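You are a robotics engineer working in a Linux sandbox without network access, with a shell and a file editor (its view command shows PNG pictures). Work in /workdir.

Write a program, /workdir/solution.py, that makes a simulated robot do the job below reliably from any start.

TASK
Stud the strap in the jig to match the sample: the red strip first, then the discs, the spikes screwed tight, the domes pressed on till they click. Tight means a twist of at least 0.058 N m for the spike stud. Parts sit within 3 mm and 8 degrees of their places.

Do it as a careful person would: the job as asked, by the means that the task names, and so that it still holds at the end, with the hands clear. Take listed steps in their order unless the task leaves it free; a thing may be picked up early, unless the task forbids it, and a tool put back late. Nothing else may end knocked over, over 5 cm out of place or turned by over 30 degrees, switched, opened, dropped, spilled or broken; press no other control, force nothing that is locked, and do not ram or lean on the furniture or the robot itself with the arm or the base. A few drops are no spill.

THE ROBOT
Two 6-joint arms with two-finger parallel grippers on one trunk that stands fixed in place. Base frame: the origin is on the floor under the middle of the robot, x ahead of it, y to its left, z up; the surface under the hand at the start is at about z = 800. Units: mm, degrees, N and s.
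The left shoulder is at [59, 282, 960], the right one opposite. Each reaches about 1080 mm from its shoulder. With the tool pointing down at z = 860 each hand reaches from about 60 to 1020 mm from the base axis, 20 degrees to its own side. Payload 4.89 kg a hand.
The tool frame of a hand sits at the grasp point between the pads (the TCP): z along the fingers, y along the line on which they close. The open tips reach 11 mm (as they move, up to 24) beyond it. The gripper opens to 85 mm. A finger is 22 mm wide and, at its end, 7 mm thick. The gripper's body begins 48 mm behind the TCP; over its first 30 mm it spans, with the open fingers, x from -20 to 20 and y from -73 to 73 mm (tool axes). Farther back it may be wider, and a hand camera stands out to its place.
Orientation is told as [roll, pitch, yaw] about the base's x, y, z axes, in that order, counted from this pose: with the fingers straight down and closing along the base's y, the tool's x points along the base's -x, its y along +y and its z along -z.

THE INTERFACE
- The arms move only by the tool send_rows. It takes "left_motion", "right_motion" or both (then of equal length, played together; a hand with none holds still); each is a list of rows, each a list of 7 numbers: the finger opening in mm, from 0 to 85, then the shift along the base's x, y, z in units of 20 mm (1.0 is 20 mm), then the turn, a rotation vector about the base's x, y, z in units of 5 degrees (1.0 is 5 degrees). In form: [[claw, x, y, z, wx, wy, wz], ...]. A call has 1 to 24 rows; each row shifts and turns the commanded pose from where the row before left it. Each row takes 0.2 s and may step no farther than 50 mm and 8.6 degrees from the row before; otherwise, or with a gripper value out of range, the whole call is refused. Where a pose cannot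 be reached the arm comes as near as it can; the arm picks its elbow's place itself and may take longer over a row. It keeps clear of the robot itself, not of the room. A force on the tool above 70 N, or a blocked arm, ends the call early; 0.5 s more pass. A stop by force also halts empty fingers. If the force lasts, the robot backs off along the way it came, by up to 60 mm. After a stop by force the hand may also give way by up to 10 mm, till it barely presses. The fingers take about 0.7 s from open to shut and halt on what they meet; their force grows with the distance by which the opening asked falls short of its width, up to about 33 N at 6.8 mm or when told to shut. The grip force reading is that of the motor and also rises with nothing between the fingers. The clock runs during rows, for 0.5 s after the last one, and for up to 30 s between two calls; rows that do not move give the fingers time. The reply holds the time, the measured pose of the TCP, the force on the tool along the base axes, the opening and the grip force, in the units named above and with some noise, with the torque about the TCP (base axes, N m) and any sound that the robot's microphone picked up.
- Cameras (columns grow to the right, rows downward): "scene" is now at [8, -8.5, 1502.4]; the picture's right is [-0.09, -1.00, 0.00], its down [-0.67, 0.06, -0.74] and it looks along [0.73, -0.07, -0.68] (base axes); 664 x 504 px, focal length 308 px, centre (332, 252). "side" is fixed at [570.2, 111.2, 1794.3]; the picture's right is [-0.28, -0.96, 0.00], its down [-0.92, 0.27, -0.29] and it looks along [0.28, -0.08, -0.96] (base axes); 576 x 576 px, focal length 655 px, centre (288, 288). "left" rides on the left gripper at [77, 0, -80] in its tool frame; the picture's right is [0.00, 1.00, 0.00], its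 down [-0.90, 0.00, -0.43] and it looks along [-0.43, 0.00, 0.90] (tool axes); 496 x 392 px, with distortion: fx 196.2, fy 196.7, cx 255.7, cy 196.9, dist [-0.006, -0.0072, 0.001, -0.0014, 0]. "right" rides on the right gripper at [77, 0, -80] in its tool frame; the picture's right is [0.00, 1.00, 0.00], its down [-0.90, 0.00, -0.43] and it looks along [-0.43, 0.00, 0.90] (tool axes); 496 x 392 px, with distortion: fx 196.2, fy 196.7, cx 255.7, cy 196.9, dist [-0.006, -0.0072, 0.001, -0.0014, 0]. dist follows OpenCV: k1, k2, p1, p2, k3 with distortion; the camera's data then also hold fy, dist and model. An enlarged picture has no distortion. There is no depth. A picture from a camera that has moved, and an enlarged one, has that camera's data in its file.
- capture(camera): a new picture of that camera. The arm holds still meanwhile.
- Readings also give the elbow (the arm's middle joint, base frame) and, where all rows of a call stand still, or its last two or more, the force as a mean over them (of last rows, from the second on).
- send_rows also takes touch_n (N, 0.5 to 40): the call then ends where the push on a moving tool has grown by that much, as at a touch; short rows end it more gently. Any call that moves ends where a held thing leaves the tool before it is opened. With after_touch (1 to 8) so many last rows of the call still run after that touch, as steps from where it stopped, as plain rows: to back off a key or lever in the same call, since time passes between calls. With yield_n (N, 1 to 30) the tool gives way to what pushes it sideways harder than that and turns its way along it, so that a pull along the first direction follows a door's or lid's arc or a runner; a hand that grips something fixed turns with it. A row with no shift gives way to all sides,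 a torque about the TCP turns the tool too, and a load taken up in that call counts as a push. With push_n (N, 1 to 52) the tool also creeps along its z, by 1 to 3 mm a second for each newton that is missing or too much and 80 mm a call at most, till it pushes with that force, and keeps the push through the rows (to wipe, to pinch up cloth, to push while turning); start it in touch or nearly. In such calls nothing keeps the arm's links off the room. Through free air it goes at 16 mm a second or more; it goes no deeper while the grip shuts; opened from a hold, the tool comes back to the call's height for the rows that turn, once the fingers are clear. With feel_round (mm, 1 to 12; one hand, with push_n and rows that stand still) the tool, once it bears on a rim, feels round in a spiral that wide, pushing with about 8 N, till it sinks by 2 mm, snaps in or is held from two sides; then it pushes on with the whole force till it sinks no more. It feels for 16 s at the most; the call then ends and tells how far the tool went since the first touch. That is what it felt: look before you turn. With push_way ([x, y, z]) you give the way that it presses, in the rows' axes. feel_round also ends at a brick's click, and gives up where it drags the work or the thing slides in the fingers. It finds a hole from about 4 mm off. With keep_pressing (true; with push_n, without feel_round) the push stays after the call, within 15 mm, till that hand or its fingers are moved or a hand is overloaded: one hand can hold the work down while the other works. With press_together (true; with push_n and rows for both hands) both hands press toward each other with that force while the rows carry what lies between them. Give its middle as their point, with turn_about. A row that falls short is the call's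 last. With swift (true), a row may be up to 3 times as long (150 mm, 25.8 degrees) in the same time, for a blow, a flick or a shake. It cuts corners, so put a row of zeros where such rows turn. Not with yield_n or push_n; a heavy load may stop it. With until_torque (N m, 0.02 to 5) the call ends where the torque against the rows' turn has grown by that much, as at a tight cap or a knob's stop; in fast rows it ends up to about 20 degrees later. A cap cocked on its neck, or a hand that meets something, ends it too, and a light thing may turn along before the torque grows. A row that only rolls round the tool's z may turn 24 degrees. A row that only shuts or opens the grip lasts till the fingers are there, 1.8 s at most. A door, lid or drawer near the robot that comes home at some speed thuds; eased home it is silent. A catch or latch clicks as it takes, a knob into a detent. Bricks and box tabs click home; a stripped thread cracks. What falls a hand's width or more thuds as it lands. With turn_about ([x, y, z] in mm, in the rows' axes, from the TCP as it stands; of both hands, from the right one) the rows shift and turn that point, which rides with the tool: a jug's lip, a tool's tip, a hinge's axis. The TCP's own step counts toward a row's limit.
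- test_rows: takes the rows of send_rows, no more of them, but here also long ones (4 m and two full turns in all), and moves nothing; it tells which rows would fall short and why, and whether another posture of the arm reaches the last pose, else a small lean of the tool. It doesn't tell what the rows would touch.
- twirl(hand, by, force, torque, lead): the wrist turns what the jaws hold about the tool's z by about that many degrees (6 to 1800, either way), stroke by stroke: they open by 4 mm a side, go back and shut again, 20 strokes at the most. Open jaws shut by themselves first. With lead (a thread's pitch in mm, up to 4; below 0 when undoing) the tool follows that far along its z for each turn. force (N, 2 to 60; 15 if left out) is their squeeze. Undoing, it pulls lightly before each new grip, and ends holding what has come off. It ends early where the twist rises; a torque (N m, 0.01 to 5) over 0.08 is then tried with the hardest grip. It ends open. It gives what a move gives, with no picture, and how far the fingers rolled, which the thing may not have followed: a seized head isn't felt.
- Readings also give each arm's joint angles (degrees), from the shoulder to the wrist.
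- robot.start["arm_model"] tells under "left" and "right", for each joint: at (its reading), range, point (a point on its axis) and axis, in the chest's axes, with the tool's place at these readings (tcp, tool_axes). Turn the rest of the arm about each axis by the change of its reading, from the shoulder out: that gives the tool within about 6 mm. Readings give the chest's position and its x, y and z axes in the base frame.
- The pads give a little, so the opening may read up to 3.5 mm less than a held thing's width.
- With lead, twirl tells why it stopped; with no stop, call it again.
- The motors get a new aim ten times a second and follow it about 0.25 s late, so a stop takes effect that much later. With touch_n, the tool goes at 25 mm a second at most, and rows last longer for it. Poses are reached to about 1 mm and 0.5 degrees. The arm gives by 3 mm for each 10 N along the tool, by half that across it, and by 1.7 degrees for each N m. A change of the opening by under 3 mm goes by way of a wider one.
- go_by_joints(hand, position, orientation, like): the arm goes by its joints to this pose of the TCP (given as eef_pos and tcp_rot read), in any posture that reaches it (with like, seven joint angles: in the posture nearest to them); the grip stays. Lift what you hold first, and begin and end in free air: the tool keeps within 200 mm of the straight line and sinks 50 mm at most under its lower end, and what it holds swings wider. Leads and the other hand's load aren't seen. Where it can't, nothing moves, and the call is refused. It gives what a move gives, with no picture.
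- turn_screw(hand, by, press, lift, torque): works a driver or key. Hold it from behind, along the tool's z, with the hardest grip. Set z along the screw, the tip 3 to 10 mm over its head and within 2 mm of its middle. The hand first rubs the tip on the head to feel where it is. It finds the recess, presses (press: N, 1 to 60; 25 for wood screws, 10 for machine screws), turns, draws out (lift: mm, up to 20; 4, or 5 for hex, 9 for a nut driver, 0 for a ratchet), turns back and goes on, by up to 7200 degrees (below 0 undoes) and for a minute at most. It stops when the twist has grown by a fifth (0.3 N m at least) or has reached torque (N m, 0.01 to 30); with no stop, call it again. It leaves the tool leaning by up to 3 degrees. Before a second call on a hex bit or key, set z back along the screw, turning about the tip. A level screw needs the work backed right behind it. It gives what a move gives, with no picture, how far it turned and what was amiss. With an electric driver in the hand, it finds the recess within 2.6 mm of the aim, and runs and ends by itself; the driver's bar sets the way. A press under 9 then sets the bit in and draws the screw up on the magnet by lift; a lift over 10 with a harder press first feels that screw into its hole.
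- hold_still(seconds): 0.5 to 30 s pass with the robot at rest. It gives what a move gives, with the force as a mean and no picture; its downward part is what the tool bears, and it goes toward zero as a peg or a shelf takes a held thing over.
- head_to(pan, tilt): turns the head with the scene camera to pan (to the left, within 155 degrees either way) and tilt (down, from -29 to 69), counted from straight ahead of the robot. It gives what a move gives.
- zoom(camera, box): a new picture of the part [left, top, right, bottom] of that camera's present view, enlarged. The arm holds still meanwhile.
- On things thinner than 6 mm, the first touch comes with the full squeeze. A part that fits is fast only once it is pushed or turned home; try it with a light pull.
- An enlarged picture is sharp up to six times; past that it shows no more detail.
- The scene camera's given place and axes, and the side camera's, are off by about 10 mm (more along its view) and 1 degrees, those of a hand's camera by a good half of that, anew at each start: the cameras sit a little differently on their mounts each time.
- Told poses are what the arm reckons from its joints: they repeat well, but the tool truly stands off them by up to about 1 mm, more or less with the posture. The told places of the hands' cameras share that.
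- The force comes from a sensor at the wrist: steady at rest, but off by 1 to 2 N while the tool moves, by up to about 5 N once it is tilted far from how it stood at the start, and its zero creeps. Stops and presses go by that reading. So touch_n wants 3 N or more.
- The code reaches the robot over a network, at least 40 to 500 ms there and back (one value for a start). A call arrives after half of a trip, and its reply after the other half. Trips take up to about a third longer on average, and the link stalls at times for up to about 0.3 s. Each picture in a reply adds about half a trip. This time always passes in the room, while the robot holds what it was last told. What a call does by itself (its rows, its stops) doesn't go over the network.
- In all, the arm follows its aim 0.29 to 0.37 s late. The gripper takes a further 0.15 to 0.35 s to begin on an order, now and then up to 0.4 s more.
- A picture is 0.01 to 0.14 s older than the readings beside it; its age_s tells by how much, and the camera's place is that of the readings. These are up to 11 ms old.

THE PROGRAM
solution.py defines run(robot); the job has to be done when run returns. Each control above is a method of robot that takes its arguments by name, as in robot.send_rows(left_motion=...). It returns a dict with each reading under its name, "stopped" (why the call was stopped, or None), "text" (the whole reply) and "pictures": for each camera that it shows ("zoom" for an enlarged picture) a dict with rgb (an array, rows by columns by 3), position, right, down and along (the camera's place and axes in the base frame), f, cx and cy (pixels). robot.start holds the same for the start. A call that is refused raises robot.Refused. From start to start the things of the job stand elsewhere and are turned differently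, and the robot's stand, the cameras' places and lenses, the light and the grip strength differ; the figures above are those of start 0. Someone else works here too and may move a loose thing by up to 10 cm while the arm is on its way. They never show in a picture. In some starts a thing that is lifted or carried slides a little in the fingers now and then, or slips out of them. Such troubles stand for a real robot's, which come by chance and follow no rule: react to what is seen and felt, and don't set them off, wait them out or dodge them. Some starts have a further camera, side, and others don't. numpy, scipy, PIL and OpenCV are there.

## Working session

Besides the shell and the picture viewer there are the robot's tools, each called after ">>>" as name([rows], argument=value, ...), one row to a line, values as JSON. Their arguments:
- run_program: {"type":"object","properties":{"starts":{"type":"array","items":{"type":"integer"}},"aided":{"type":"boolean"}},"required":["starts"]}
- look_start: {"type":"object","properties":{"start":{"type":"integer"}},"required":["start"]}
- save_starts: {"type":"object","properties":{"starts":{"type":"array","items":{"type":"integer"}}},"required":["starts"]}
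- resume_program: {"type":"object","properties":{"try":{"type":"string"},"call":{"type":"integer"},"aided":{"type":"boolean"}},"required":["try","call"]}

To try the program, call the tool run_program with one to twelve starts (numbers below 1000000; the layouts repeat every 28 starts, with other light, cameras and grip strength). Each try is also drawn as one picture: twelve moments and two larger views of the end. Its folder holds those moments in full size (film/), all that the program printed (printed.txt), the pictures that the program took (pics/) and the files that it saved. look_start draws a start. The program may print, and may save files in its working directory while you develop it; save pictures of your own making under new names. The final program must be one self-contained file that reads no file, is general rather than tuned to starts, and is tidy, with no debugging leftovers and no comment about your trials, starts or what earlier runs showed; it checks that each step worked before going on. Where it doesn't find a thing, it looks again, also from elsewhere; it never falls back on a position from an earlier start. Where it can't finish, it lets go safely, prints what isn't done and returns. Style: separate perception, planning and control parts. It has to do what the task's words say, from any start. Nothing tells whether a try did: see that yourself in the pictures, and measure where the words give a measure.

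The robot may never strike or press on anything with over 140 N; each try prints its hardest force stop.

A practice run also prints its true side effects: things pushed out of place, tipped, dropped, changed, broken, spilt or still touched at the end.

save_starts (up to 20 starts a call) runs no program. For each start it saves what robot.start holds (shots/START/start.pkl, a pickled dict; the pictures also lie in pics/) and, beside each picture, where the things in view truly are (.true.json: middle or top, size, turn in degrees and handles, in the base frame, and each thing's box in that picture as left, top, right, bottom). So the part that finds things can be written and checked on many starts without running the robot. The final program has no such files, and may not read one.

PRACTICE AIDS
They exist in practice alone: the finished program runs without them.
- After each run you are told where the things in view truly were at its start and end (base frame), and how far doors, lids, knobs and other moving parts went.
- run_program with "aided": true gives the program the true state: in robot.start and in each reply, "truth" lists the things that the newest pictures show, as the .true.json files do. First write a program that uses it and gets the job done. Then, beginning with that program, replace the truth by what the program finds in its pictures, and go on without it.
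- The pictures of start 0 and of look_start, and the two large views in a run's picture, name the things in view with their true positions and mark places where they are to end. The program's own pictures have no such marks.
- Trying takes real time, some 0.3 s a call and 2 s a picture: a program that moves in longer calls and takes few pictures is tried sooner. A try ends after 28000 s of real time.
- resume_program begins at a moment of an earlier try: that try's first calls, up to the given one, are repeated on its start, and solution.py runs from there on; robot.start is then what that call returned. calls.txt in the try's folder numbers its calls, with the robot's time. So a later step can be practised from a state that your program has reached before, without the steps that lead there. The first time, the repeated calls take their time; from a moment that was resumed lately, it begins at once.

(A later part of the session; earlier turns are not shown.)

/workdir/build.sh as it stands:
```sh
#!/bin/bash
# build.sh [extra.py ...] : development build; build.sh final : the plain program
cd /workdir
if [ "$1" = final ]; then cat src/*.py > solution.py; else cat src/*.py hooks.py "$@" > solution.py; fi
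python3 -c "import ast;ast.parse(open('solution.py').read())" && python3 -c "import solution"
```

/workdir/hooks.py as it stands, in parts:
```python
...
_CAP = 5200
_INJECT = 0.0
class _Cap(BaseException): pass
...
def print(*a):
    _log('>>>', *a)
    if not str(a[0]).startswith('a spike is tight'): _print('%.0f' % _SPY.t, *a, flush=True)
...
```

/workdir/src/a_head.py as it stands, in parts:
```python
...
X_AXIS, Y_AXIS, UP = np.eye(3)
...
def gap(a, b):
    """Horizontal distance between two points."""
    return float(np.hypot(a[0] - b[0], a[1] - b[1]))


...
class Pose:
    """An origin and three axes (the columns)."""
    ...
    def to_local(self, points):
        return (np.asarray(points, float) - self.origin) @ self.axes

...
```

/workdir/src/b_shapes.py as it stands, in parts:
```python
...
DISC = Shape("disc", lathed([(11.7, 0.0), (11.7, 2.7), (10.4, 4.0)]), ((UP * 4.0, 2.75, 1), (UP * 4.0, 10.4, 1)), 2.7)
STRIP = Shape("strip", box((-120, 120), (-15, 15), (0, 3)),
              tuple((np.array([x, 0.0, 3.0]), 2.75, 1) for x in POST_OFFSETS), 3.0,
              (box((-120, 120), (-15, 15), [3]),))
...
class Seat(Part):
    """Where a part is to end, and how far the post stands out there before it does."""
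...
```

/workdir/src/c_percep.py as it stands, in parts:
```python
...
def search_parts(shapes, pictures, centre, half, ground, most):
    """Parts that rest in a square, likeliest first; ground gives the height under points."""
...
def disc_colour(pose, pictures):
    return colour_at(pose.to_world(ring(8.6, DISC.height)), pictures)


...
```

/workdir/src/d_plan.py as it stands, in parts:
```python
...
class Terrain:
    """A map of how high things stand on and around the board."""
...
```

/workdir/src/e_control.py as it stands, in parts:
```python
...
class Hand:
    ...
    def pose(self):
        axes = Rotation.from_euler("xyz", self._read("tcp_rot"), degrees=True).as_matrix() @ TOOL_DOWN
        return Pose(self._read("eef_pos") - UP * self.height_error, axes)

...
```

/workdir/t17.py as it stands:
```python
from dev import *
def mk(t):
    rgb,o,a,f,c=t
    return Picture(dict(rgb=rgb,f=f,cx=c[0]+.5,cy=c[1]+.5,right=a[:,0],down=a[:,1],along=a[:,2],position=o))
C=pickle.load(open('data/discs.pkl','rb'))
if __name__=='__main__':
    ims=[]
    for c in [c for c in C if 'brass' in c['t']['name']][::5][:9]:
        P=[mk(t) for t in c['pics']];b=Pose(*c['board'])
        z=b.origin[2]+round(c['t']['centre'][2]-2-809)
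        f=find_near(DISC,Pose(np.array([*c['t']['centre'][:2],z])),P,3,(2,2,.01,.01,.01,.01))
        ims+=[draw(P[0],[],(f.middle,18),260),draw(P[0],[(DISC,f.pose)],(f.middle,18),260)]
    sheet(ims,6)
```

```bash
cd /workdir && cat > t26.py <<'EOF'
from dev import *
from t17 import mk,C
import multiprocessing as mp
def job(c):
    P=[mk(t) for t in c['pics']];b=Pose(*c['board']);t=c['t'];cen=np.array(t['centre'],float)
    g=Terrain(b,[Seat(STRIP,b@Pose(UP*4))]).height
    t0=time.time();S=search_parts((DISC,),P,cen+[3,-2,0],12,g,2)
    s=min(S,key=lambda s:gap(s.middle,cen)-30*s.score)
    return (t['name'][:5],t['tilt'],b.to_local(cen).round(),'->',disc_colour(s.pose,P),'%.2f'%s.score,round(s.pose.tilt),(s.middle-cen).round(1),round(time.time()-t0,1))
if __name__=='__main__':
    with mp.Pool(2) as p: R=p.map(job,C)
    for r in R:
        if r[1]>2 or r[6]>4 or float(r[5])<.3 or np.abs(r[7]).max()>1.3 or r[4][:4]!=r[0][:4]: print(*r)
    print(len(R),np.mean([r[8] for r in R]))
EOF
OMP_NUM_THREADS=1 OPENBLAS_NUM_THREADS=1 python3 t26.py
```

```text
teal  30 [-27.  -4.  14.] -> teal 0.33 30 [-0.4  0.8 -0.5] 0.3
teal  30 [-27.  -4.  14.] -> teal 0.43 31 [-0.7  0.7  0.3] 0.2
teal  0 [-28.  58.   2.] -> teal 0.40 1 [-1.5 -1.  -0.8] 0.3
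teal  21 [-24.   0.  15.] -> teal 0.42 21 [-1.2 -0.2 -0.3] 0.3
teal  21 [-24.   0.  15.] -> teal 0.38 21 [-1.1 -0.3 -0.5] 0.3
teal  20 [-27.   7.  15.] -> teal 0.40 21 [ 0.1  0.4 -0.2] 0.3
teal  20 [-27.   7.  15.] -> teal 0.44 20 [ 0.4  0.7 -0.9] 0.3
brass 0 [200.  40.  11.] -> brass 0.44 0 [-0.1 -0.  -1.4] 0.3
brass 0 [-103.    1.   10.] -> brass 0.43 1 [-0.4 -0.1 -1.5] 0.1
teal  0 [34. -1.  9.] -> teal 0.29 2 [-0.   0.4  0.2] 0.2
teal  170 [-58.  29.   7.] -> teal 0.18 3 [-0.8  0.2 -0.5] 0.3
teal  170 [-58.  29.   7.] -> teal 0.19 1 [-0.7  0.2 -0.9] 0.3
teal  180 [-34.   0.  10.] -> teal 0.17 13 [-1.6 -0.7  1.8] 0.2
teal  0 [-35.  -1.   8.] -> teal 0.29 2 [ 0.8 -0.3  0.7] 0.2
107 0.26448598130841117
```

```bash
cd /workdir && sed -i 's/^_INJECT = 0.0/_INJECT = 0.42/' hooks.py && ./build.sh && cp -r src src_v4 && cat > chk.py <<'EOF'
import ast,builtins,re,sys
s=open('solution.py').read();t=ast.parse(s)
defined=set(dir(builtins))
for n in ast.walk(t):
    if isinstance(n,(ast.FunctionDef,ast.ClassDef)): defined.add(n.name)
    elif isinstance(n,ast.Name) and isinstance(n.ctx,ast.Store): defined.add(n.id)
    elif isinstance(n,ast.arg): defined.add(n.arg)
    elif isinstance(n,ast.alias): defined.add((n.asname or n.name).split('.')[0])
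    elif isinstance(n,ast.ExceptHandler) and n.name: defined.add(n.name)
print('undefined',{n.id for n in ast.walk(t) if isinstance(n,ast.Name) and n.id not in defined})
attrs={n.name for n in ast.walk(t) if isinstance(n,ast.FunctionDef)}|{n.attr for n in ast.walk(t) if isinstance(n,ast.Attribute) and isinstance(n.ctx,ast.Store)}|{n.target.id for n in ast.walk(t) if isinstance(n,ast.AnnAssign)}
print('attrs',sorted({n.attr for n in ast.walk(t) if isinstance(n,ast.Attribute) and n.attr not in attrs and not (isinstance(n.value,ast.Name) and n.value.id in('np','cv2','itertools'))}))
names=[n.name for n in ast.walk(t) if isinstance(n,(ast.FunctionDef,ast.ClassDef))]+[x.id for n in t.body if isinstance(n,ast.Assign) for x in ast.walk(n) if isinstance(x,ast.Name) and isinstance(x.ctx,ast.Store)]
print('unused',[n for n in set(names) if len(re.findall(r'\b'+n+r'\b',s))<2])
EOF
python3 chk.py
```

```text
undefined set()
attrs ['HALF', 'T', 'all', 'any', 'append', 'argmax', 'argmin', 'as_matrix', 'as_rotvec', 'astype', 'clear', 'clip', 'copy', 'dump', 'extract_stack', 'fget', 'format_exc', 'from_euler', 'from_matrix', 'from_rotvec', 'get', 'imag', 'index', 'items', 'join', 'max', 'mean', 'min', 'norm', 'prod', 'randint', 'random', 'real', 'remove', 'reshape', 'round', 'seed', 'solve', 'sort', 'startswith', 'sum', 'time', 'values', 'x']
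unused ['__getattr__', '__matmul__']
```

>>> run_program(starts=[29,39,50,32,45,53,34,35,36,37,30,51], aided=true)

```text
start 29: the program ran to its end; ended at 2173 s after 1181 calls; force stops 0; side effects: none; picture: runs/020_start29/film.png
truly, at the start (base frame, mm): red leather strip middle [965.0, -90.0, 818.0], turned 90.0 degrees; brass concho disc middle [925.0, -290.0, 819.0], turned -90.0 degrees; teal concho disc middle [925.0, -350.0, 819.0], turned -90.0 degrees; teal concho disc middle [850.0, -290.0, 819.0], turned -90.0 degrees; brass concho disc middle [850.0, -350.0, 819.0], turned -90.0 degrees; spike stud middle [831.0, 152.0, 822.0], turned 178.0 degrees; spike stud middle [939.0, 239.0, 813.0], turned 12.0 degrees; spike stud middle [900.0, 261.0, 814.0], turned 110.0 degrees; spike stud middle [771.0, 114.0, 822.0], turned 36.0 degrees; dome stud middle [780.0, 202.0, 816.0], turned 122.0 degrees; dome stud middle [903.0, 129.0, 816.0], turned -26.0 degrees; dome stud middle [773.0, 156.0, 816.0], turned -151.0 degrees; tape measure middle [626.0, 247.0, 808.0], its own corners [[572.0, 505.0, 812.0], [694.0, -116.0, 816.0], [694.0, -115.0, 800.0], [572.0, 494.0, 800.0]], 50% lying open; jacket picture sheet middle [496.0, 347.0, 800.0], its own corners [[352.0, 401.0, 800.0], [425.0, 209.0, 800.0], [640.0, 292.0, 800.0], [567.0, 484.0, 800.0]], 100% lying open; pocket flap pattern middle [640.0, 379.0, 804.0], turned -90.0 degrees; pencil middle [600.0, -330.0, 804.0], turned -22.0 degrees
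truly, at the end (base frame, mm): red leather strip middle [885.0, -89.0, 814.0], turned 90.0 degrees; brass concho disc middle [886.0, 13.0, 818.0], turned -71.0 degrees; teal concho disc middle [885.0, -122.0, 818.0], turned -76.0 degrees; teal concho disc middle [885.0, -56.0, 818.0], turned -76.0 degrees; brass concho disc middle [885.0, -192.0, 818.0], turned -91.0 degrees; spike stud middle [885.0, -123.0, 833.0], turned -18.0 degrees; spike stud middle [885.0, -55.0, 833.0], turned -161.0 degrees; spike stud middle [885.0, 13.0, 833.0], turned -132.0 degrees; spike stud middle [885.0, -191.0, 833.0], turned 155.0 degrees; dome stud middle [885.0, -89.0, 823.0], turned 63.0 degrees; dome stud middle [885.0, -21.0, 823.0], turned -23.0 degrees; dome stud middle [885.0, -157.0, 823.0], turned -131.0 degrees; capped marker middle [470.0, -530.0, 810.0], turned -28.0 degrees; large cream card middle [477.0, -535.0, 800.0], turned -90.0 degrees; small cream card middle [467.0, -528.0, 801.0], turned -90.0 degrees; amber ballpoint pen middle [594.0, 522.0, 804.0], turned -7.0 degrees
2163 not done: tightening a spike, tightening a spike
2172 end 294 pictures inject 0

start 39: the program ran to its end; ended at 1333 s after 950 calls; force stops 0; side effects: none; picture: runs/020_start39/film.png
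truly, at the start (base frame, mm): red leather strip middle [965.0, 60.0, 818.0], turned 90.0 degrees; brass concho disc middle [925.0, -140.0, 819.0], turned -90.0 degrees; teal concho disc middle [925.0, -200.0, 819.0], turned -90.0 degrees; teal concho disc middle [850.0, -140.0, 819.0], turned -90.0 degrees; brass concho disc middle [850.0, -200.0, 819.0], turned -90.0 degrees; spike stud middle [906.0, 233.0, 822.0], turned -109.0 degrees; spike stud middle [798.0, 395.0, 805.0], turned -175.0 degrees; spike stud middle [864.0, 316.0, 822.0], turned -134.0 degrees; spike stud middle [908.0, 386.0, 806.0], turned -8.0 degrees; dome stud middle [923.0, 307.0, 816.0], turned 104.0 degrees; dome stud middle [812.0, 441.0, 808.0], turned -151.0 degrees; dome stud middle [975.0, 208.0, 816.0], turned -118.0 degrees; tape measure middle [626.0, 397.0, 808.0], its own corners [[572.0, 655.0, 812.0], [694.0, 34.0, 816.0], [694.0, 35.0, 800.0], [572.0, 644.0, 800.0]], 50% lying open; pencil middle [600.0, -180.0, 804.0], turned -22.0 degrees; jacket picture sheet middle [496.0, 497.0, 800.0], its own corners [[352.0, 551.0, 800.0], [425.0, 359.0, 800.0], [640.0, 442.0, 800.0], [567.0, 634.0, 800.0]], 100% lying open; pocket flap pattern middle [641.0, 529.0, 804.0], turned -90.0 degrees
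truly, at the end (base frame, mm): red leather strip middle [885.0, 58.0, 814.0], turned 90.0 degrees; brass concho disc middle [886.0, 160.0, 818.0], turned -66.0 degrees; teal concho disc middle [886.0, 24.0, 818.0], turned -87.0 degrees; teal concho disc middle [885.0, 92.0, 818.0], turned -65.0 degrees; brass concho disc middle [885.0, -44.0, 818.0], turned -76.0 degrees; spike stud middle [885.0, 93.0, 833.0], turned -56.0 degrees; spike stud middle [885.0, 25.0, 833.0], turned -52.0 degrees; spike stud middle [886.0, 161.0, 833.0], turned 2.0 degrees; spike stud middle [880.0, 375.0, 806.0], turned -68.0 degrees; dome stud middle [923.0, 306.0, 816.0], turned 104.0 degrees; dome stud middle [812.0, 441.0, 808.0], turned -151.0 degrees; dome stud middle [975.0, 207.0, 816.0], turned -118.0 degrees; card trimming middle [418.0, 596.0, 800.0], its own corners [[337.0, 680.0, 800.0], [420.0, 583.0, 801.0], [507.0, 521.0, 801.0], [492.0, 539.0, 801.0]], 100% lying open; foil wrapped pen middle [591.0, 662.0, 805.0], turned -8.0 degrees; amber ballpoint pen middle [594.0, 672.0, 804.0], turned -7.0 degrees; jacket picture sheet middle [496.0, 497.0, 800.0], its own corners [[352.0, 551.0, 800.0], [425.0, 359.0, 800.0], [640.0, 442.0, 800.0], [567.0, 634.0, 800.0]], 100% lying open
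335 setback: the right hand was stopped on its way
376 setback: the right hand was stopped on its way
935 setback: the left hand was stopped on its way
1172 setback: there is no spike that a hand can get at
1185 setback: there is no spike that a hand can get at
1198 setback: there is no spike that a hand can get at
1210 setback: there is no spike that a hand can get at
1223 setback: there is no spike that a hand can get at
1240 setback: there is no spike that a hand can get at
1254 setback: there is no spike that a hand can get at
1266 setback: there is no spike that a hand can get at
1279 setback: there is no spike that a hand can get at
1292 setback: there is no spike that a hand can get at
1310 setback: there is no spike that a hand can get at
1328 gave up: a spike could not be mounted
1328 not done: dome, dome, dome, spike, tightening a spike
1333 end 266 pictures inject 2

start 50: the program ran to its end; ended at 2026 s after 1253 calls; force stops 0; side effects: none; picture: runs/020_start50/film.png
truly, at the start (base frame, mm): red leather strip middle [915.0, 10.0, 818.0], turned 90.0 degrees; brass concho disc middle [875.0, -190.0, 819.0], turned -90.0 degrees; teal concho disc middle [875.0, -250.0, 819.0], turned -90.0 degrees; teal concho disc middle [800.0, -190.0, 819.0], turned -90.0 degrees; brass concho disc middle [800.0, -250.0, 819.0], turned -90.0 degrees; spike stud middle [831.0, 224.0, 822.0], turned -166.0 degrees; spike stud middle [791.0, 182.0, 822.0], turned -115.0 degrees; spike stud middle [882.0, 214.0, 822.0], turned 145.0 degrees; spike stud middle [808.0, 403.0, 814.0], turned -101.0 degrees; dome stud middle [890.0, 165.0, 816.0], turned 168.0 degrees; dome stud middle [758.0, 343.0, 807.0], turned 18.0 degrees; dome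 stud middle [728.0, 304.0, 816.0], turned 68.0 degrees; pencil middle [550.0, -230.0, 804.0], turned -22.0 degrees; eraser middle [600.0, -350.0, 806.0], turned -40.0 degrees; red tie string middle [358.0, -196.0, 801.0]; tape measure middle [576.0, 347.0, 808.0], its own corners [[522.0, 605.0, 812.0], [644.0, -16.0, 816.0], [644.0, -15.0, 800.0], [522.0, 594.0, 800.0]], 50% lying open
truly, at the end (base frame, mm): red leather strip middle [834.0, 12.0, 814.0], turned 90.0 degrees; brass concho disc middle [833.0, 115.0, 818.0], turned -63.0 degrees; teal concho disc middle [834.0, -21.0, 818.0], turned -76.0 degrees; teal concho disc middle [835.0, 47.0, 818.0], turned -77.0 degrees; brass concho disc middle [835.0, -89.0, 818.0], turned -76.0 degrees; spike stud middle [834.0, -21.0, 833.0], turned -109.0 degrees; spike stud middle [834.0, 47.0, 833.0], turned 23.0 degrees; spike stud middle [834.0, 115.0, 833.0], turned -85.0 degrees; spike stud middle [834.0, -89.0, 833.0], turned -76.0 degrees; dome stud middle [834.0, 13.0, 823.0], turned 138.0 degrees; dome stud middle [834.0, -55.0, 823.0], turned 111.0 degrees; dome stud middle [834.0, 81.0, 823.0], turned -31.0 degrees; foil wrapped pen middle [541.0, 612.0, 805.0], turned -8.0 degrees; amber ballpoint pen middle [544.0, 622.0, 804.0], turned -7.0 degrees; card trimming middle [368.0, 546.0, 800.0], its own corners [[287.0, 630.0, 800.0], [370.0, 533.0, 801.0], [457.0, 471.0, 801.0], [442.0, 489.0, 801.0]], 100% lying open; waist tab pattern middle [605.0, 522.0, 803.0], turned -90.0 degrees
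476 setback: the left hand was stopped on its way
1916 setback: the dome did not come up with the fingers
1934 setback: a dome is no longer where it was
2020 not done: tightening a spike, tightening a spike, tightening a spike, tightening a spike
2026 end 252 pictures inject 0

start 32: the program ran to its end; ended at 1787 s after 1085 calls; force stops 0; side effects: none; picture: runs/020_start32/film.png
truly, at the start (base frame, mm): red leather strip middle [915.0, -140.0, 818.0], turned 90.0 degrees; brass concho disc middle [875.0, -340.0, 819.0], turned -90.0 degrees; teal concho disc middle [875.0, -400.0, 819.0], turned -90.0 degrees; teal concho disc middle [800.0, -340.0, 819.0], turned -90.0 degrees; brass concho disc middle [800.0, -400.0, 819.0], turned -90.0 degrees; spike stud middle [753.0, 199.0, 814.0], turned -88.0 degrees; spike stud middle [809.0, 96.0, 822.0], turned -109.0 degrees; spike stud middle [788.0, 182.0, 813.0], turned -33.0 degrees; spike stud middle [905.0, 42.0, 822.0], turned 18.0 degrees; dome stud middle [886.0, 74.0, 816.0], turned -38.0 degrees; dome stud middle [916.0, 107.0, 816.0], turned 111.0 degrees; dome stud middle [832.0, 195.0, 807.0], turned 3.0 degrees; tape measure middle [576.0, 197.0, 808.0], its own corners [[522.0, 455.0, 812.0], [644.0, -166.0, 816.0], [644.0, -165.0, 800.0], [522.0, 444.0, 800.0]], 50% lying open; rubber stamp middle [720.0, -510.0, 839.0], turned -65.0 degrees; pencil middle [550.0, -380.0, 804.0], turned -22.0 degrees; eraser middle [600.0, -500.0, 806.0], turned -40.0 degrees
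truly, at the end (base frame, mm): red leather strip middle [836.0, -140.0, 814.0], turned 90.0 degrees; brass concho disc middle [837.0, -38.0, 818.0], turned -76.0 degrees; teal concho disc middle [835.0, -174.0, 818.0], turned -63.0 degrees; teal concho disc middle [837.0, -106.0, 818.0], turned -77.0 degrees; brass concho disc middle [835.0, -242.0, 818.0], turned -78.0 degrees; spike stud middle [836.0, -38.0, 833.0], turned 31.0 degrees; spike stud middle [836.0, -242.0, 833.0], turned 5.0 degrees; spike stud middle [836.0, -106.0, 833.0], turned 164.0 degrees; spike stud middle [836.0, -174.0, 833.0], turned 142.0 degrees; dome stud middle [836.0, -208.0, 823.0], turned 5.0 degrees; dome stud middle [836.0, -72.0, 823.0], turned 67.0 degrees; dome stud middle [836.0, -140.0, 823.0], turned 178.0 degrees; capped marker middle [420.0, -580.0, 810.0], turned -28.0 degrees; large cream card middle [427.0, -585.0, 800.0], turned -90.0 degrees; small cream card middle [417.0, -578.0, 801.0], turned -90.0 degrees; curved wooden ruler middle [620.0, 620.0, 804.0], turned -90.0 degrees
1782 not done: tightening a spike, tightening a spike, tightening a spike
1787 end 207 pictures inject 0

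start 45: the program ran to its end; ended at 61 s after 48 calls; force stops 0; side effects: none; picture: runs/020_start45/film.png
truly, at the start (base frame, mm): red leather strip middle [485.0, 40.0, 818.0], turned -90.0 degrees; brass concho disc middle [525.0, 240.0, 819.0], turned 90.0 degrees; teal concho disc middle [525.0, 300.0, 819.0], turned 90.0 degrees; teal concho disc middle [600.0, 240.0, 819.0], turned 90.0 degrees; brass concho disc middle [600.0, 300.0, 819.0], turned 90.0 degrees; spike stud middle [543.0, -254.0, 822.0], turned -73.0 degrees; spike stud middle [510.0, -288.0, 806.0], turned -174.0 degrees; spike stud middle [641.0, -210.0, 822.0], turned -152.0 degrees; spike stud middle [589.0, -274.0, 813.0], turned 33.0 degrees; dome stud middle [717.0, -206.0, 807.0], turned -92.0 degrees; dome stud middle [452.0, -264.0, 816.0], turned 154.0 degrees; dome stud middle [505.0, -174.0, 816.0], turned 72.0 degrees; blank pattern card middle [563.0, -465.0, 801.0], turned 90.0 degrees; pocket flap pattern middle [810.0, -429.0, 804.0], turned 90.0 degrees; pocket facing pattern middle [792.0, -471.0, 802.0], turned 90.0 degrees; cuff tab pattern middle [785.0, -478.0, 801.0], turned 90.0 degrees
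truly, at the end (base frame, mm): red leather strip middle [485.0, 40.0, 818.0], turned -90.0 degrees; brass concho disc middle [525.0, 240.0, 819.0], turned 90.0 degrees; teal concho disc middle [525.0, 300.0, 819.0], turned 90.0 degrees; teal concho disc middle [600.0, 240.0, 819.0], turned 90.0 degrees; brass concho disc middle [600.0, 300.0, 819.0], turned 90.0 degrees; spike stud middle [543.0, -254.0, 822.0], turned -73.0 degrees; spike stud middle [510.0, -288.0, 806.0], turned -174.0 degrees; spike stud middle [641.0, -210.0, 822.0], turned -152.0 degrees; spike stud middle [589.0, -274.0, 813.0], turned 33.0 degrees; dome stud middle [717.0, -206.0, 807.0], turned -92.0 degrees; dome stud middle [452.0, -264.0, 816.0], turned 154.0 degrees; dome stud middle [505.0, -174.0, 816.0], turned 72.0 degrees; pen pot middle [500.0, 540.0, 849.0], turned 90.0 degrees; iron pattern weight middle [565.0, 445.0, 824.0], turned 90.0 degrees; blank pattern card middle [563.0, -465.0, 801.0], turned 90.0 degrees; iron pattern weight middle [490.0, 400.0, 824.0], turned 90.0 degrees
44 setback: the sample could not be made out
50 setback: the sample could not be made out
55 setback: the sample could not be made out
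55 gave up: the sample could not be made out
55 not done: the whole job
61 end 26 pictures inject 0

start 53: the program ran to its end; ended at 2157 s after 1351 calls; force stops 0; side effects: none; picture: runs/020_start53/film.png
truly, at the start (base frame, mm): red leather strip middle [915.0, 10.0, 818.0], turned 90.0 degrees; brass concho disc middle [875.0, -190.0, 819.0], turned -90.0 degrees; teal concho disc middle [875.0, -250.0, 819.0], turned -90.0 degrees; teal concho disc middle [800.0, -190.0, 819.0], turned -90.0 degrees; brass concho disc middle [800.0, -250.0, 819.0], turned -90.0 degrees; spike stud middle [930.0, 398.0, 814.0], turned -93.0 degrees; spike stud middle [841.0, 345.0, 806.0], turned -5.0 degrees; spike stud middle [829.0, 298.0, 822.0], turned 2.0 degrees; spike stud middle [841.0, 237.0, 822.0], turned -154.0 degrees; dome stud middle [943.0, 229.0, 816.0], turned 116.0 degrees; dome stud middle [725.0, 261.0, 816.0], turned -2.0 degrees; dome stud middle [733.0, 351.0, 807.0], turned -162.0 degrees; tape measure middle [576.0, 347.0, 808.0], its own corners [[522.0, 605.0, 812.0], [644.0, -16.0, 816.0], [644.0, -15.0, 800.0], [522.0, 594.0, 800.0]], 50% lying open; pocket flap pattern middle [591.0, 479.0, 804.0], turned -90.0 degrees; pocket facing pattern middle [608.0, 521.0, 802.0], turned -90.0 degrees; waist tab pattern middle [605.0, 522.0, 803.0], turned -90.0 degrees
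truly, at the end (base frame, mm): red leather strip middle [836.0, 7.0, 814.0], turned 90.0 degrees; brass concho disc middle [837.0, 109.0, 818.0], turned -63.0 degrees; teal concho disc middle [835.0, -28.0, 818.0], turned -77.0 degrees; teal concho disc middle [836.0, 41.0, 818.0], turned -66.0 degrees; brass concho disc middle [836.0, -95.0, 818.0], turned -74.0 degrees; spike stud middle [837.0, 109.0, 833.0], turned 23.0 degrees; spike stud middle [835.0, -95.0, 833.0], turned -56.0 degrees; spike stud middle [836.0, -27.0, 833.0], turned 157.0 degrees; spike stud middle [836.0, 41.0, 833.0], turned -75.0 degrees; dome stud middle [836.0, 75.0, 823.0], turned 71.0 degrees; dome stud middle [912.0, 129.0, 816.0], turned 135.0 degrees; dome stud middle [836.0, 7.0, 823.0], turned -90.0 degrees; waist strap middle [836.0, 7.0, 817.0], turned 90.0 degrees; studding board middle [836.0, 8.0, 810.0], turned 90.0 degrees; sample card middle [756.0, 8.0, 828.0], turned 90.0 degrees; capped marker middle [420.0, -430.0, 810.0], turned -28.0 degrees
378 setback: the right hand was stopped on its way
474 setback: the right hand was stopped on its way
906 setback: the left hand was stopped on its way
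1849 setback: the left hand was stopped on its way
2021 setback: the left hand was stopped on its way
2157 CAP
2157 end 307 pictures inject 5

start 34: the program ran to its end; ended at 1660 s after 1124 calls; force stops 0; side effects: none; picture: runs/020_start34/film.png
truly, at the start (base frame, mm): red leather strip middle [915.0, 60.0, 818.0], turned 90.0 degrees; brass concho disc middle [875.0, -140.0, 819.0], turned -90.0 degrees; teal concho disc middle [875.0, -200.0, 819.0], turned -90.0 degrees; teal concho disc middle [800.0, -140.0, 819.0], turned -90.0 degrees; brass concho disc middle [800.0, -200.0, 819.0], turned -90.0 degrees; spike stud middle [687.0, 350.0, 805.0], turned 91.0 degrees; spike stud middle [913.0, 412.0, 814.0], turned -176.0 degrees; spike stud middle [745.0, 381.0, 813.0], turned 86.0 degrees; spike stud middle [687.0, 289.0, 805.0], turned 83.0 degrees; dome stud middle [774.0, 350.0, 816.0], turned 103.0 degrees; dome stud middle [755.0, 316.0, 816.0], turned -101.0 degrees; dome stud middle [927.0, 386.0, 807.0], turned 108.0 degrees; pencil middle [550.0, -180.0, 804.0], turned -22.0 degrees; eraser middle [600.0, -300.0, 806.0], turned -40.0 degrees; tape measure middle [576.0, 397.0, 808.0], its own corners [[522.0, 655.0, 812.0], [644.0, 34.0, 816.0], [644.0, 35.0, 800.0], [522.0, 644.0, 800.0]], 50% lying open; red tie string middle [358.0, -146.0, 801.0]
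truly, at the end (base frame, mm): red leather strip middle [836.0, 57.0, 814.0], turned 90.0 degrees; brass concho disc middle [835.0, -46.0, 818.0], turned -90.0 degrees; teal concho disc middle [836.0, 23.0, 818.0], turned -78.0 degrees; teal concho disc middle [836.0, 90.0, 818.0], turned -87.0 degrees; brass concho disc middle [836.0, 158.0, 818.0], turned -80.0 degrees; spike stud middle [835.0, -46.0, 833.0], turned -119.0 degrees; spike stud middle [836.0, 158.0, 833.0], turned -12.0 degrees; spike stud middle [836.0, 90.0, 833.0], turned 125.0 degrees; spike stud middle [835.0, 22.0, 833.0], turned 21.0 degrees; dome stud middle [836.0, 124.0, 823.0], turned 59.0 degrees; dome stud middle [836.0, 56.0, 823.0], turned -148.0 degrees; dome stud middle [835.0, -12.0, 823.0], turned 138.0 degrees; foil wrapped pen middle [541.0, 662.0, 805.0], turned -8.0 degrees; amber ballpoint pen middle [544.0, 672.0, 804.0], turned -7.0 degrees; card trimming middle [368.0, 596.0, 800.0], its own corners [[287.0, 680.0, 800.0], [370.0, 583.0, 801.0], [457.0, 521.0, 801.0], [442.0, 539.0, 801.0]], 100% lying open; waist tab pattern middle [605.0, 572.0, 803.0], turned -90.0 degrees
317 setback: the right hand was stopped on its way
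441 setback: the right hand was stopped on its way
1040 setback: the left hand was stopped on its way
1654 not done: tightening a spike, tightening a spike, tightening a spike, tightening a spike
1660 end 237 pictures inject 3

start 35: the program ran to its end; ended at 2019 s after 1376 calls; force stops 0; side effects: none; picture: runs/020_start35/film.png
truly, at the start (base frame, mm): red leather strip middle [915.0, -40.0, 818.0], turned 90.0 degrees; brass concho disc middle [875.0, -240.0, 819.0], turned -90.0 degrees; teal concho disc middle [875.0, -300.0, 819.0], turned -90.0 degrees; teal concho disc middle [800.0, -240.0, 819.0], turned -90.0 degrees; brass concho disc middle [800.0, -300.0, 819.0], turned -90.0 degrees; spike stud middle [845.0, 301.0, 805.0], turned -122.0 degrees; spike stud middle [686.0, 222.0, 805.0], turned -102.0 degrees; spike stud middle [911.0, 135.0, 822.0], turned 159.0 degrees; spike stud middle [721.0, 140.0, 822.0], turned 134.0 degrees; dome stud middle [901.0, 167.0, 816.0], turned 29.0 degrees; dome stud middle [653.0, 277.0, 807.0], turned 84.0 degrees; dome stud middle [935.0, 281.0, 807.0], turned 118.0 degrees; tape measure middle [576.0, 297.0, 808.0], its own corners [[522.0, 555.0, 812.0], [644.0, -66.0, 816.0], [644.0, -65.0, 800.0], [522.0, 544.0, 800.0]], 50% lying open; pencil middle [550.0, -280.0, 804.0], turned -22.0 degrees; pocket flap pattern middle [591.0, 429.0, 804.0], turned -90.0 degrees; jacket picture sheet middle [446.0, 397.0, 800.0], its own corners [[302.0, 451.0, 800.0], [375.0, 259.0, 800.0], [590.0, 342.0, 800.0], [517.0, 534.0, 800.0]], 100% lying open
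truly, at the end (base frame, mm): red leather strip middle [832.0, -42.0, 814.0], turned 90.0 degrees; brass concho disc middle [833.0, 60.0, 818.0], turned -76.0 degrees; teal concho disc middle [831.0, -76.0, 818.0], turned -76.0 degrees; teal concho disc middle [832.0, -8.0, 818.0], turned -75.0 degrees; brass concho disc middle [832.0, -144.0, 818.0], turned -76.0 degrees; spike stud middle [832.0, -144.0, 833.0], turned 75.0 degrees; spike stud middle [832.0, -76.0, 833.0], turned -8.0 degrees; spike stud middle [832.0, -8.0, 833.0], turned -93.0 degrees; spike stud middle [832.0, 60.0, 833.0], turned -115.0 degrees; dome stud middle [832.0, -42.0, 823.0], turned -16.0 degrees; dome stud middle [832.0, 26.0, 823.0], turned 9.0 degrees; dome stud middle [832.0, -110.0, 823.0], turned -25.0 degrees; amber ballpoint pen middle [544.0, 572.0, 804.0], turned -7.0 degrees; foil wrapped pen middle [541.0, 562.0, 805.0], turned -8.0 degrees; capped marker middle [420.0, -480.0, 810.0], turned -28.0 degrees; curved wooden ruler middle [620.0, 720.0, 804.0], turned -90.0 degrees
379 setback: the right hand was stopped on its way
473 setback: the left hand was stopped on its way
1381 setback: the left hand was stopped on its way
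1448 setback: the left hand was stopped on its way
1558 setback: the right hand was stopped on its way
1606 setback: the spike did not come up with the fingers
2010 not done: tightening a spike, tightening a spike, tightening a spike, tightening a spike
2018 end 259 pictures inject 5

start 36: the program ran to its end; ended at 1515 s after 1072 calls; force stops 0; side effects: none; picture: runs/020_start36/film.png
truly, at the start (base frame, mm): red leather strip middle [915.0, 60.0, 818.0], turned 90.0 degrees; brass concho disc middle [875.0, -140.0, 819.0], turned -90.0 degrees; teal concho disc middle [875.0, -200.0, 819.0], turned -90.0 degrees; teal concho disc middle [800.0, -140.0, 819.0], turned -90.0 degrees; brass concho disc middle [800.0, -200.0, 819.0], turned -90.0 degrees; spike stud middle [806.0, 234.0, 822.0], turned -84.0 degrees; spike stud middle [801.0, 333.0, 822.0], turned -95.0 degrees; spike stud middle [692.0, 299.0, 806.0], turned 92.0 degrees; spike stud middle [916.0, 446.0, 814.0], turned -35.0 degrees; dome stud middle [862.0, 225.0, 816.0], turned -15.0 degrees; dome stud middle [728.0, 257.0, 816.0], turned -4.0 degrees; dome stud middle [838.0, 387.0, 807.0], turned -27.0 degrees; tape measure middle [576.0, 397.0, 808.0], its own corners [[521.0, 655.0, 812.0], [644.0, 34.0, 816.0], [644.0, 35.0, 800.0], [522.0, 644.0, 800.0]], 50% lying open; pencil middle [550.0, -180.0, 804.0], turned -22.0 degrees; white armhole pattern middle [365.0, 197.0, 800.0], turned -90.0 degrees; jacket picture sheet middle [446.0, 497.0, 800.0], its own corners [[302.0, 551.0, 800.0], [375.0, 359.0, 800.0], [590.0, 443.0, 800.0], [517.0, 634.0, 800.0]], 100% lying open
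truly, at the end (base frame, mm): red leather strip middle [834.0, 58.0, 814.0], turned 90.0 degrees; brass concho disc middle [834.0, 161.0, 818.0], turned -65.0 degrees; teal concho disc middle [833.0, 26.0, 818.0], turned -75.0 degrees; teal concho disc middle [833.0, 93.0, 818.0], turned -83.0 degrees; brass concho disc middle [834.0, -42.0, 818.0], turned -77.0 degrees; spike stud middle [834.0, 25.0, 833.0], turned 127.0 degrees; spike stud middle [834.0, 161.0, 833.0], turned 40.0 degrees; spike stud middle [834.0, -43.0, 833.0], turned -175.0 degrees; spike stud middle [834.0, 93.0, 833.0], turned 74.0 degrees; dome stud middle [834.0, -9.0, 823.0], turned -136.0 degrees; dome stud middle [834.0, 59.0, 823.0], turned -50.0 degrees; dome stud middle [834.0, 127.0, 823.0], turned -148.0 degrees; foil wrapped pen middle [541.0, 662.0, 805.0], turned -8.0 degrees; amber ballpoint pen middle [544.0, 672.0, 804.0], turned -7.0 degrees; card trimming middle [368.0, 596.0, 800.0], its own corners [[287.0, 680.0, 800.0], [370.0, 583.0, 801.0], [457.0, 521.0, 801.0], [442.0, 539.0, 801.0]], 100% lying open; waist tab pattern middle [605.0, 572.0, 803.0], turned -90.0 degrees
1510 not done: tightening a spike, tightening a spike, tightening a spike
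1515 end 204 pictures inject 0

start 37: the program ran to its end; ended at 1707 s after 1102 calls; force stops 0; side effects: none; picture: runs/020_start37/film.png
truly, at the start (base frame, mm): red leather strip middle [915.0, -40.0, 818.0], turned 90.0 degrees; brass concho disc middle [875.0, -240.0, 819.0], turned -90.0 degrees; teal concho disc middle [875.0, -300.0, 819.0], turned -90.0 degrees; teal concho disc middle [800.0, -240.0, 819.0], turned -90.0 degrees; brass concho disc middle [800.0, -300.0, 819.0], turned -90.0 degrees; spike stud middle [942.0, 197.0, 822.0], turned -50.0 degrees; spike stud middle [920.0, 165.0, 822.0], turned -25.0 degrees; spike stud middle [924.0, 277.0, 813.0], turned 23.0 degrees; spike stud middle [888.0, 294.0, 806.0], turned 173.0 degrees; dome stud middle [848.0, 290.0, 807.0], turned 162.0 degrees; dome stud middle [719.0, 212.0, 816.0], turned -125.0 degrees; dome stud middle [768.0, 248.0, 816.0], turned 110.0 degrees; tape measure middle [576.0, 297.0, 808.0], its own corners [[522.0, 555.0, 812.0], [644.0, -66.0, 816.0], [644.0, -65.0, 800.0], [522.0, 544.0, 800.0]], 50% lying open; pencil middle [550.0, -280.0, 804.0], turned -22.0 degrees; jacket picture sheet middle [446.0, 397.0, 800.0], its own corners [[302.0, 451.0, 800.0], [375.0, 259.0, 800.0], [590.0, 342.0, 800.0], [517.0, 534.0, 800.0]], 100% lying open; pocket flap pattern middle [591.0, 429.0, 804.0], turned -90.0 degrees
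truly, at the end (base frame, mm): red leather strip middle [834.0, -40.0, 814.0], turned 89.0 degrees; brass concho disc middle [835.0, 63.0, 818.0], turned -76.0 degrees; teal concho disc middle [833.0, -74.0, 818.0], turned -77.0 degrees; teal concho disc middle [834.0, -5.0, 818.0], turned -76.0 degrees; brass concho disc middle [832.0, -142.0, 818.0], turned -75.0 degrees; spike stud middle [834.0, -5.0, 833.0], turned 85.0 degrees; spike stud middle [834.0, 63.0, 833.0], turned 101.0 degrees; spike stud middle [834.0, -73.0, 833.0], turned -140.0 degrees; spike stud middle [833.0, -141.0, 833.0], turned -51.0 degrees; dome stud middle [833.0, -107.0, 823.0], turned -173.0 degrees; dome stud middle [834.0, 29.0, 823.0], turned -170.0 degrees; dome stud middle [834.0, -39.0, 823.0], turned 63.0 degrees; amber ballpoint pen middle [544.0, 572.0, 804.0], turned -7.0 degrees; foil wrapped pen middle [541.0, 562.0, 805.0], turned -8.0 degrees; capped marker middle [420.0, -480.0, 810.0], turned -28.0 degrees; curved wooden ruler middle [620.0, 720.0, 804.0], turned -90.0 degrees
1700 not done: tightening a spike, tightening a spike, tightening a spike
1707 end 207 pictures inject 0

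start 30: the program ran to its end; ended at 1621 s after 1095 calls; force stops 0; side effects: none; picture: runs/020_start30/film.png
truly, at the start (base frame, mm): red leather strip middle [485.0, 40.0, 818.0], turned -90.0 degrees; brass concho disc middle [525.0, 240.0, 819.0], turned 90.0 degrees; teal concho disc middle [525.0, 300.0, 819.0], turned 90.0 degrees; teal concho disc middle [600.0, 240.0, 819.0], turned 90.0 degrees; brass concho disc middle [600.0, 300.0, 819.0], turned 90.0 degrees; spike stud middle [610.0, -189.0, 822.0], turned -53.0 degrees; spike stud middle [713.0, -243.0, 805.0], turned -102.0 degrees; spike stud middle [562.0, -197.0, 822.0], turned 78.0 degrees; spike stud middle [471.0, -276.0, 813.0], turned 66.0 degrees; dome stud middle [493.0, -240.0, 816.0], turned 180.0 degrees; dome stud middle [673.0, -185.0, 816.0], turned -120.0 degrees; dome stud middle [492.0, -152.0, 816.0], turned -28.0 degrees; iron pattern weight middle [490.0, 400.0, 824.0], turned 90.0 degrees; waist strap middle [565.0, 40.0, 817.0], turned -90.0 degrees; studding board middle [565.0, 40.0, 810.0], turned -90.0 degrees; iron pattern weight middle [565.0, 445.0, 824.0], turned 90.0 degrees
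truly, at the end (base frame, mm): red leather strip middle [566.0, 42.0, 814.0], turned -90.0 degrees; brass concho disc middle [565.0, -60.0, 818.0], turned 43.0 degrees; teal concho disc middle [566.0, 75.0, 818.0], turned 74.0 degrees; teal concho disc middle [566.0, 8.0, 818.0], turned 87.0 degrees; brass concho disc middle [566.0, 145.0, 818.0], turned 73.0 degrees; spike stud middle [565.0, -60.0, 833.0], turned 105.0 degrees; spike stud middle [566.0, 76.0, 833.0], turned 10.0 degrees; spike stud middle [565.0, 8.0, 833.0], turned -111.0 degrees; spike stud middle [566.0, 144.0, 833.0], turned -156.0 degrees; dome stud middle [565.0, -26.0, 823.0], turned -150.0 degrees; dome stud middle [566.0, 110.0, 823.0], turned -90.0 degrees; dome stud middle [565.0, 42.0, 823.0], turned 1.0 degrees; pen pot middle [500.0, 540.0, 849.0], turned 90.0 degrees; iron pattern weight middle [565.0, 445.0, 824.0], turned 90.0 degrees; blank pattern card middle [562.0, -465.0, 801.0], turned 90.0 degrees; iron pattern weight middle [490.0, 400.0, 824.0], turned 90.0 degrees
1615 not done: tightening a spike, tightening a spike, tightening a spike
1621 end 204 pictures inject 0

start 51: the program ran to its end; ended at 1820 s after 1065 calls; force stops 0; side effects: none; picture: runs/020_start51/film.png
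truly, at the start (base frame, mm): red leather strip middle [535.0, 90.0, 818.0], turned -90.0 degrees; brass concho disc middle [575.0, 290.0, 819.0], turned 90.0 degrees; teal concho disc middle [575.0, 350.0, 819.0], turned 90.0 degrees; teal concho disc middle [650.0, 290.0, 819.0], turned 90.0 degrees; brass concho disc middle [650.0, 350.0, 819.0], turned 90.0 degrees; spike stud middle [507.0, -68.0, 822.0], turned -65.0 degrees; spike stud middle [515.0, -168.0, 822.0], turned 68.0 degrees; spike stud middle [757.0, -175.0, 805.0], turned 115.0 degrees; spike stud middle [642.0, -78.0, 822.0], turned 93.0 degrees; dome stud middle [568.0, -242.0, 808.0], turned -15.0 degrees; dome stud middle [583.0, -108.0, 816.0], turned 84.0 degrees; dome stud middle [641.0, -198.0, 816.0], turned 41.0 degrees; rubber stamp middle [730.0, 460.0, 839.0], turned 115.0 degrees; iron pattern weight middle [540.0, 450.0, 824.0], turned 90.0 degrees; iron pattern weight middle [615.0, 495.0, 824.0], turned 90.0 degrees; waist strap middle [615.0, 90.0, 817.0], turned -90.0 degrees
truly, at the end (base frame, mm): red leather strip middle [615.0, 88.0, 814.0], turned -90.0 degrees; brass concho disc middle [615.0, -13.0, 818.0], turned 43.0 degrees; teal concho disc middle [616.0, 122.0, 818.0], turned 69.0 degrees; teal concho disc middle [616.0, 54.0, 818.0], turned 70.0 degrees; brass concho disc middle [615.0, 190.0, 818.0], turned 73.0 degrees; spike stud middle [616.0, 190.0, 833.0], turned 95.0 degrees; spike stud middle [616.0, -14.0, 833.0], turned -134.0 degrees; spike stud middle [616.0, 54.0, 833.0], turned 122.0 degrees; spike stud middle [616.0, 122.0, 833.0], turned -68.0 degrees; dome stud middle [616.0, 156.0, 823.0], turned 45.0 degrees; dome stud middle [616.0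, 88.0, 823.0], turned 114.0 degrees; dome stud middle [616.0, 20.0, 823.0], turned 71.0 degrees; pen pot middle [550.0, 590.0, 849.0], turned 90.0 degrees; iron pattern weight middle [540.0, 450.0, 824.0], turned 90.0 degrees; iron pattern weight middle [615.0, 495.0, 824.0], turned 90.0 degrees; blank pattern card middle [564.0, -411.0, 801.0], turned 98.0 degrees
520 setback: the disc would not go on its post
1813 not done: tightening a spike, tightening a spike
1819 end 219 pictures inject 0
```

```bash
cd /workdir; ls; ls runs | tail -20; wc -l src/*
```

```text
__pycache__
all_truth.txt
an1.py
ba0.py
build.sh
chk.py
data
dev.py
e1.py
e2.py
e3.py
e4.py
e5.py
e6.py
ed.py
hooks.py
kin0.py
lib0.py
lib1.py
lib2.py
mont.py
pics
prep.py
runs
shots
solution.py
src
src_old
src_v2
src_v3
src_v4
start0
t1.py
t10.py
t11.py
t12.py
t13.py
t14.py
t15.py
t16.py
t17.py
t18.py
t19.py
t2.py
t20.py
t21.py
t22.py
t23.py
t24.py
t25.py
t26.py
t3.py
t4.py
t5.py
t6.py
t7.py
t8.py
t9.py
v
x_cal.py
x_short.py
019_start22
019_start23
019_start25
019_start3
019_start4
019_start5
019_start6
019_start9
020_start29
020_start30
020_start32
020_start34
020_start35
020_start36
020_start37
020_start39
020_start45
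020_start50
020_start51
020_start53
  105 src/a_head.py
  173 src/b_shapes.py
  402 src/c_percep.py
  444 src/d_plan.py
  194 src/e_control.py
  536 src/f_job.py
 1854 total
```

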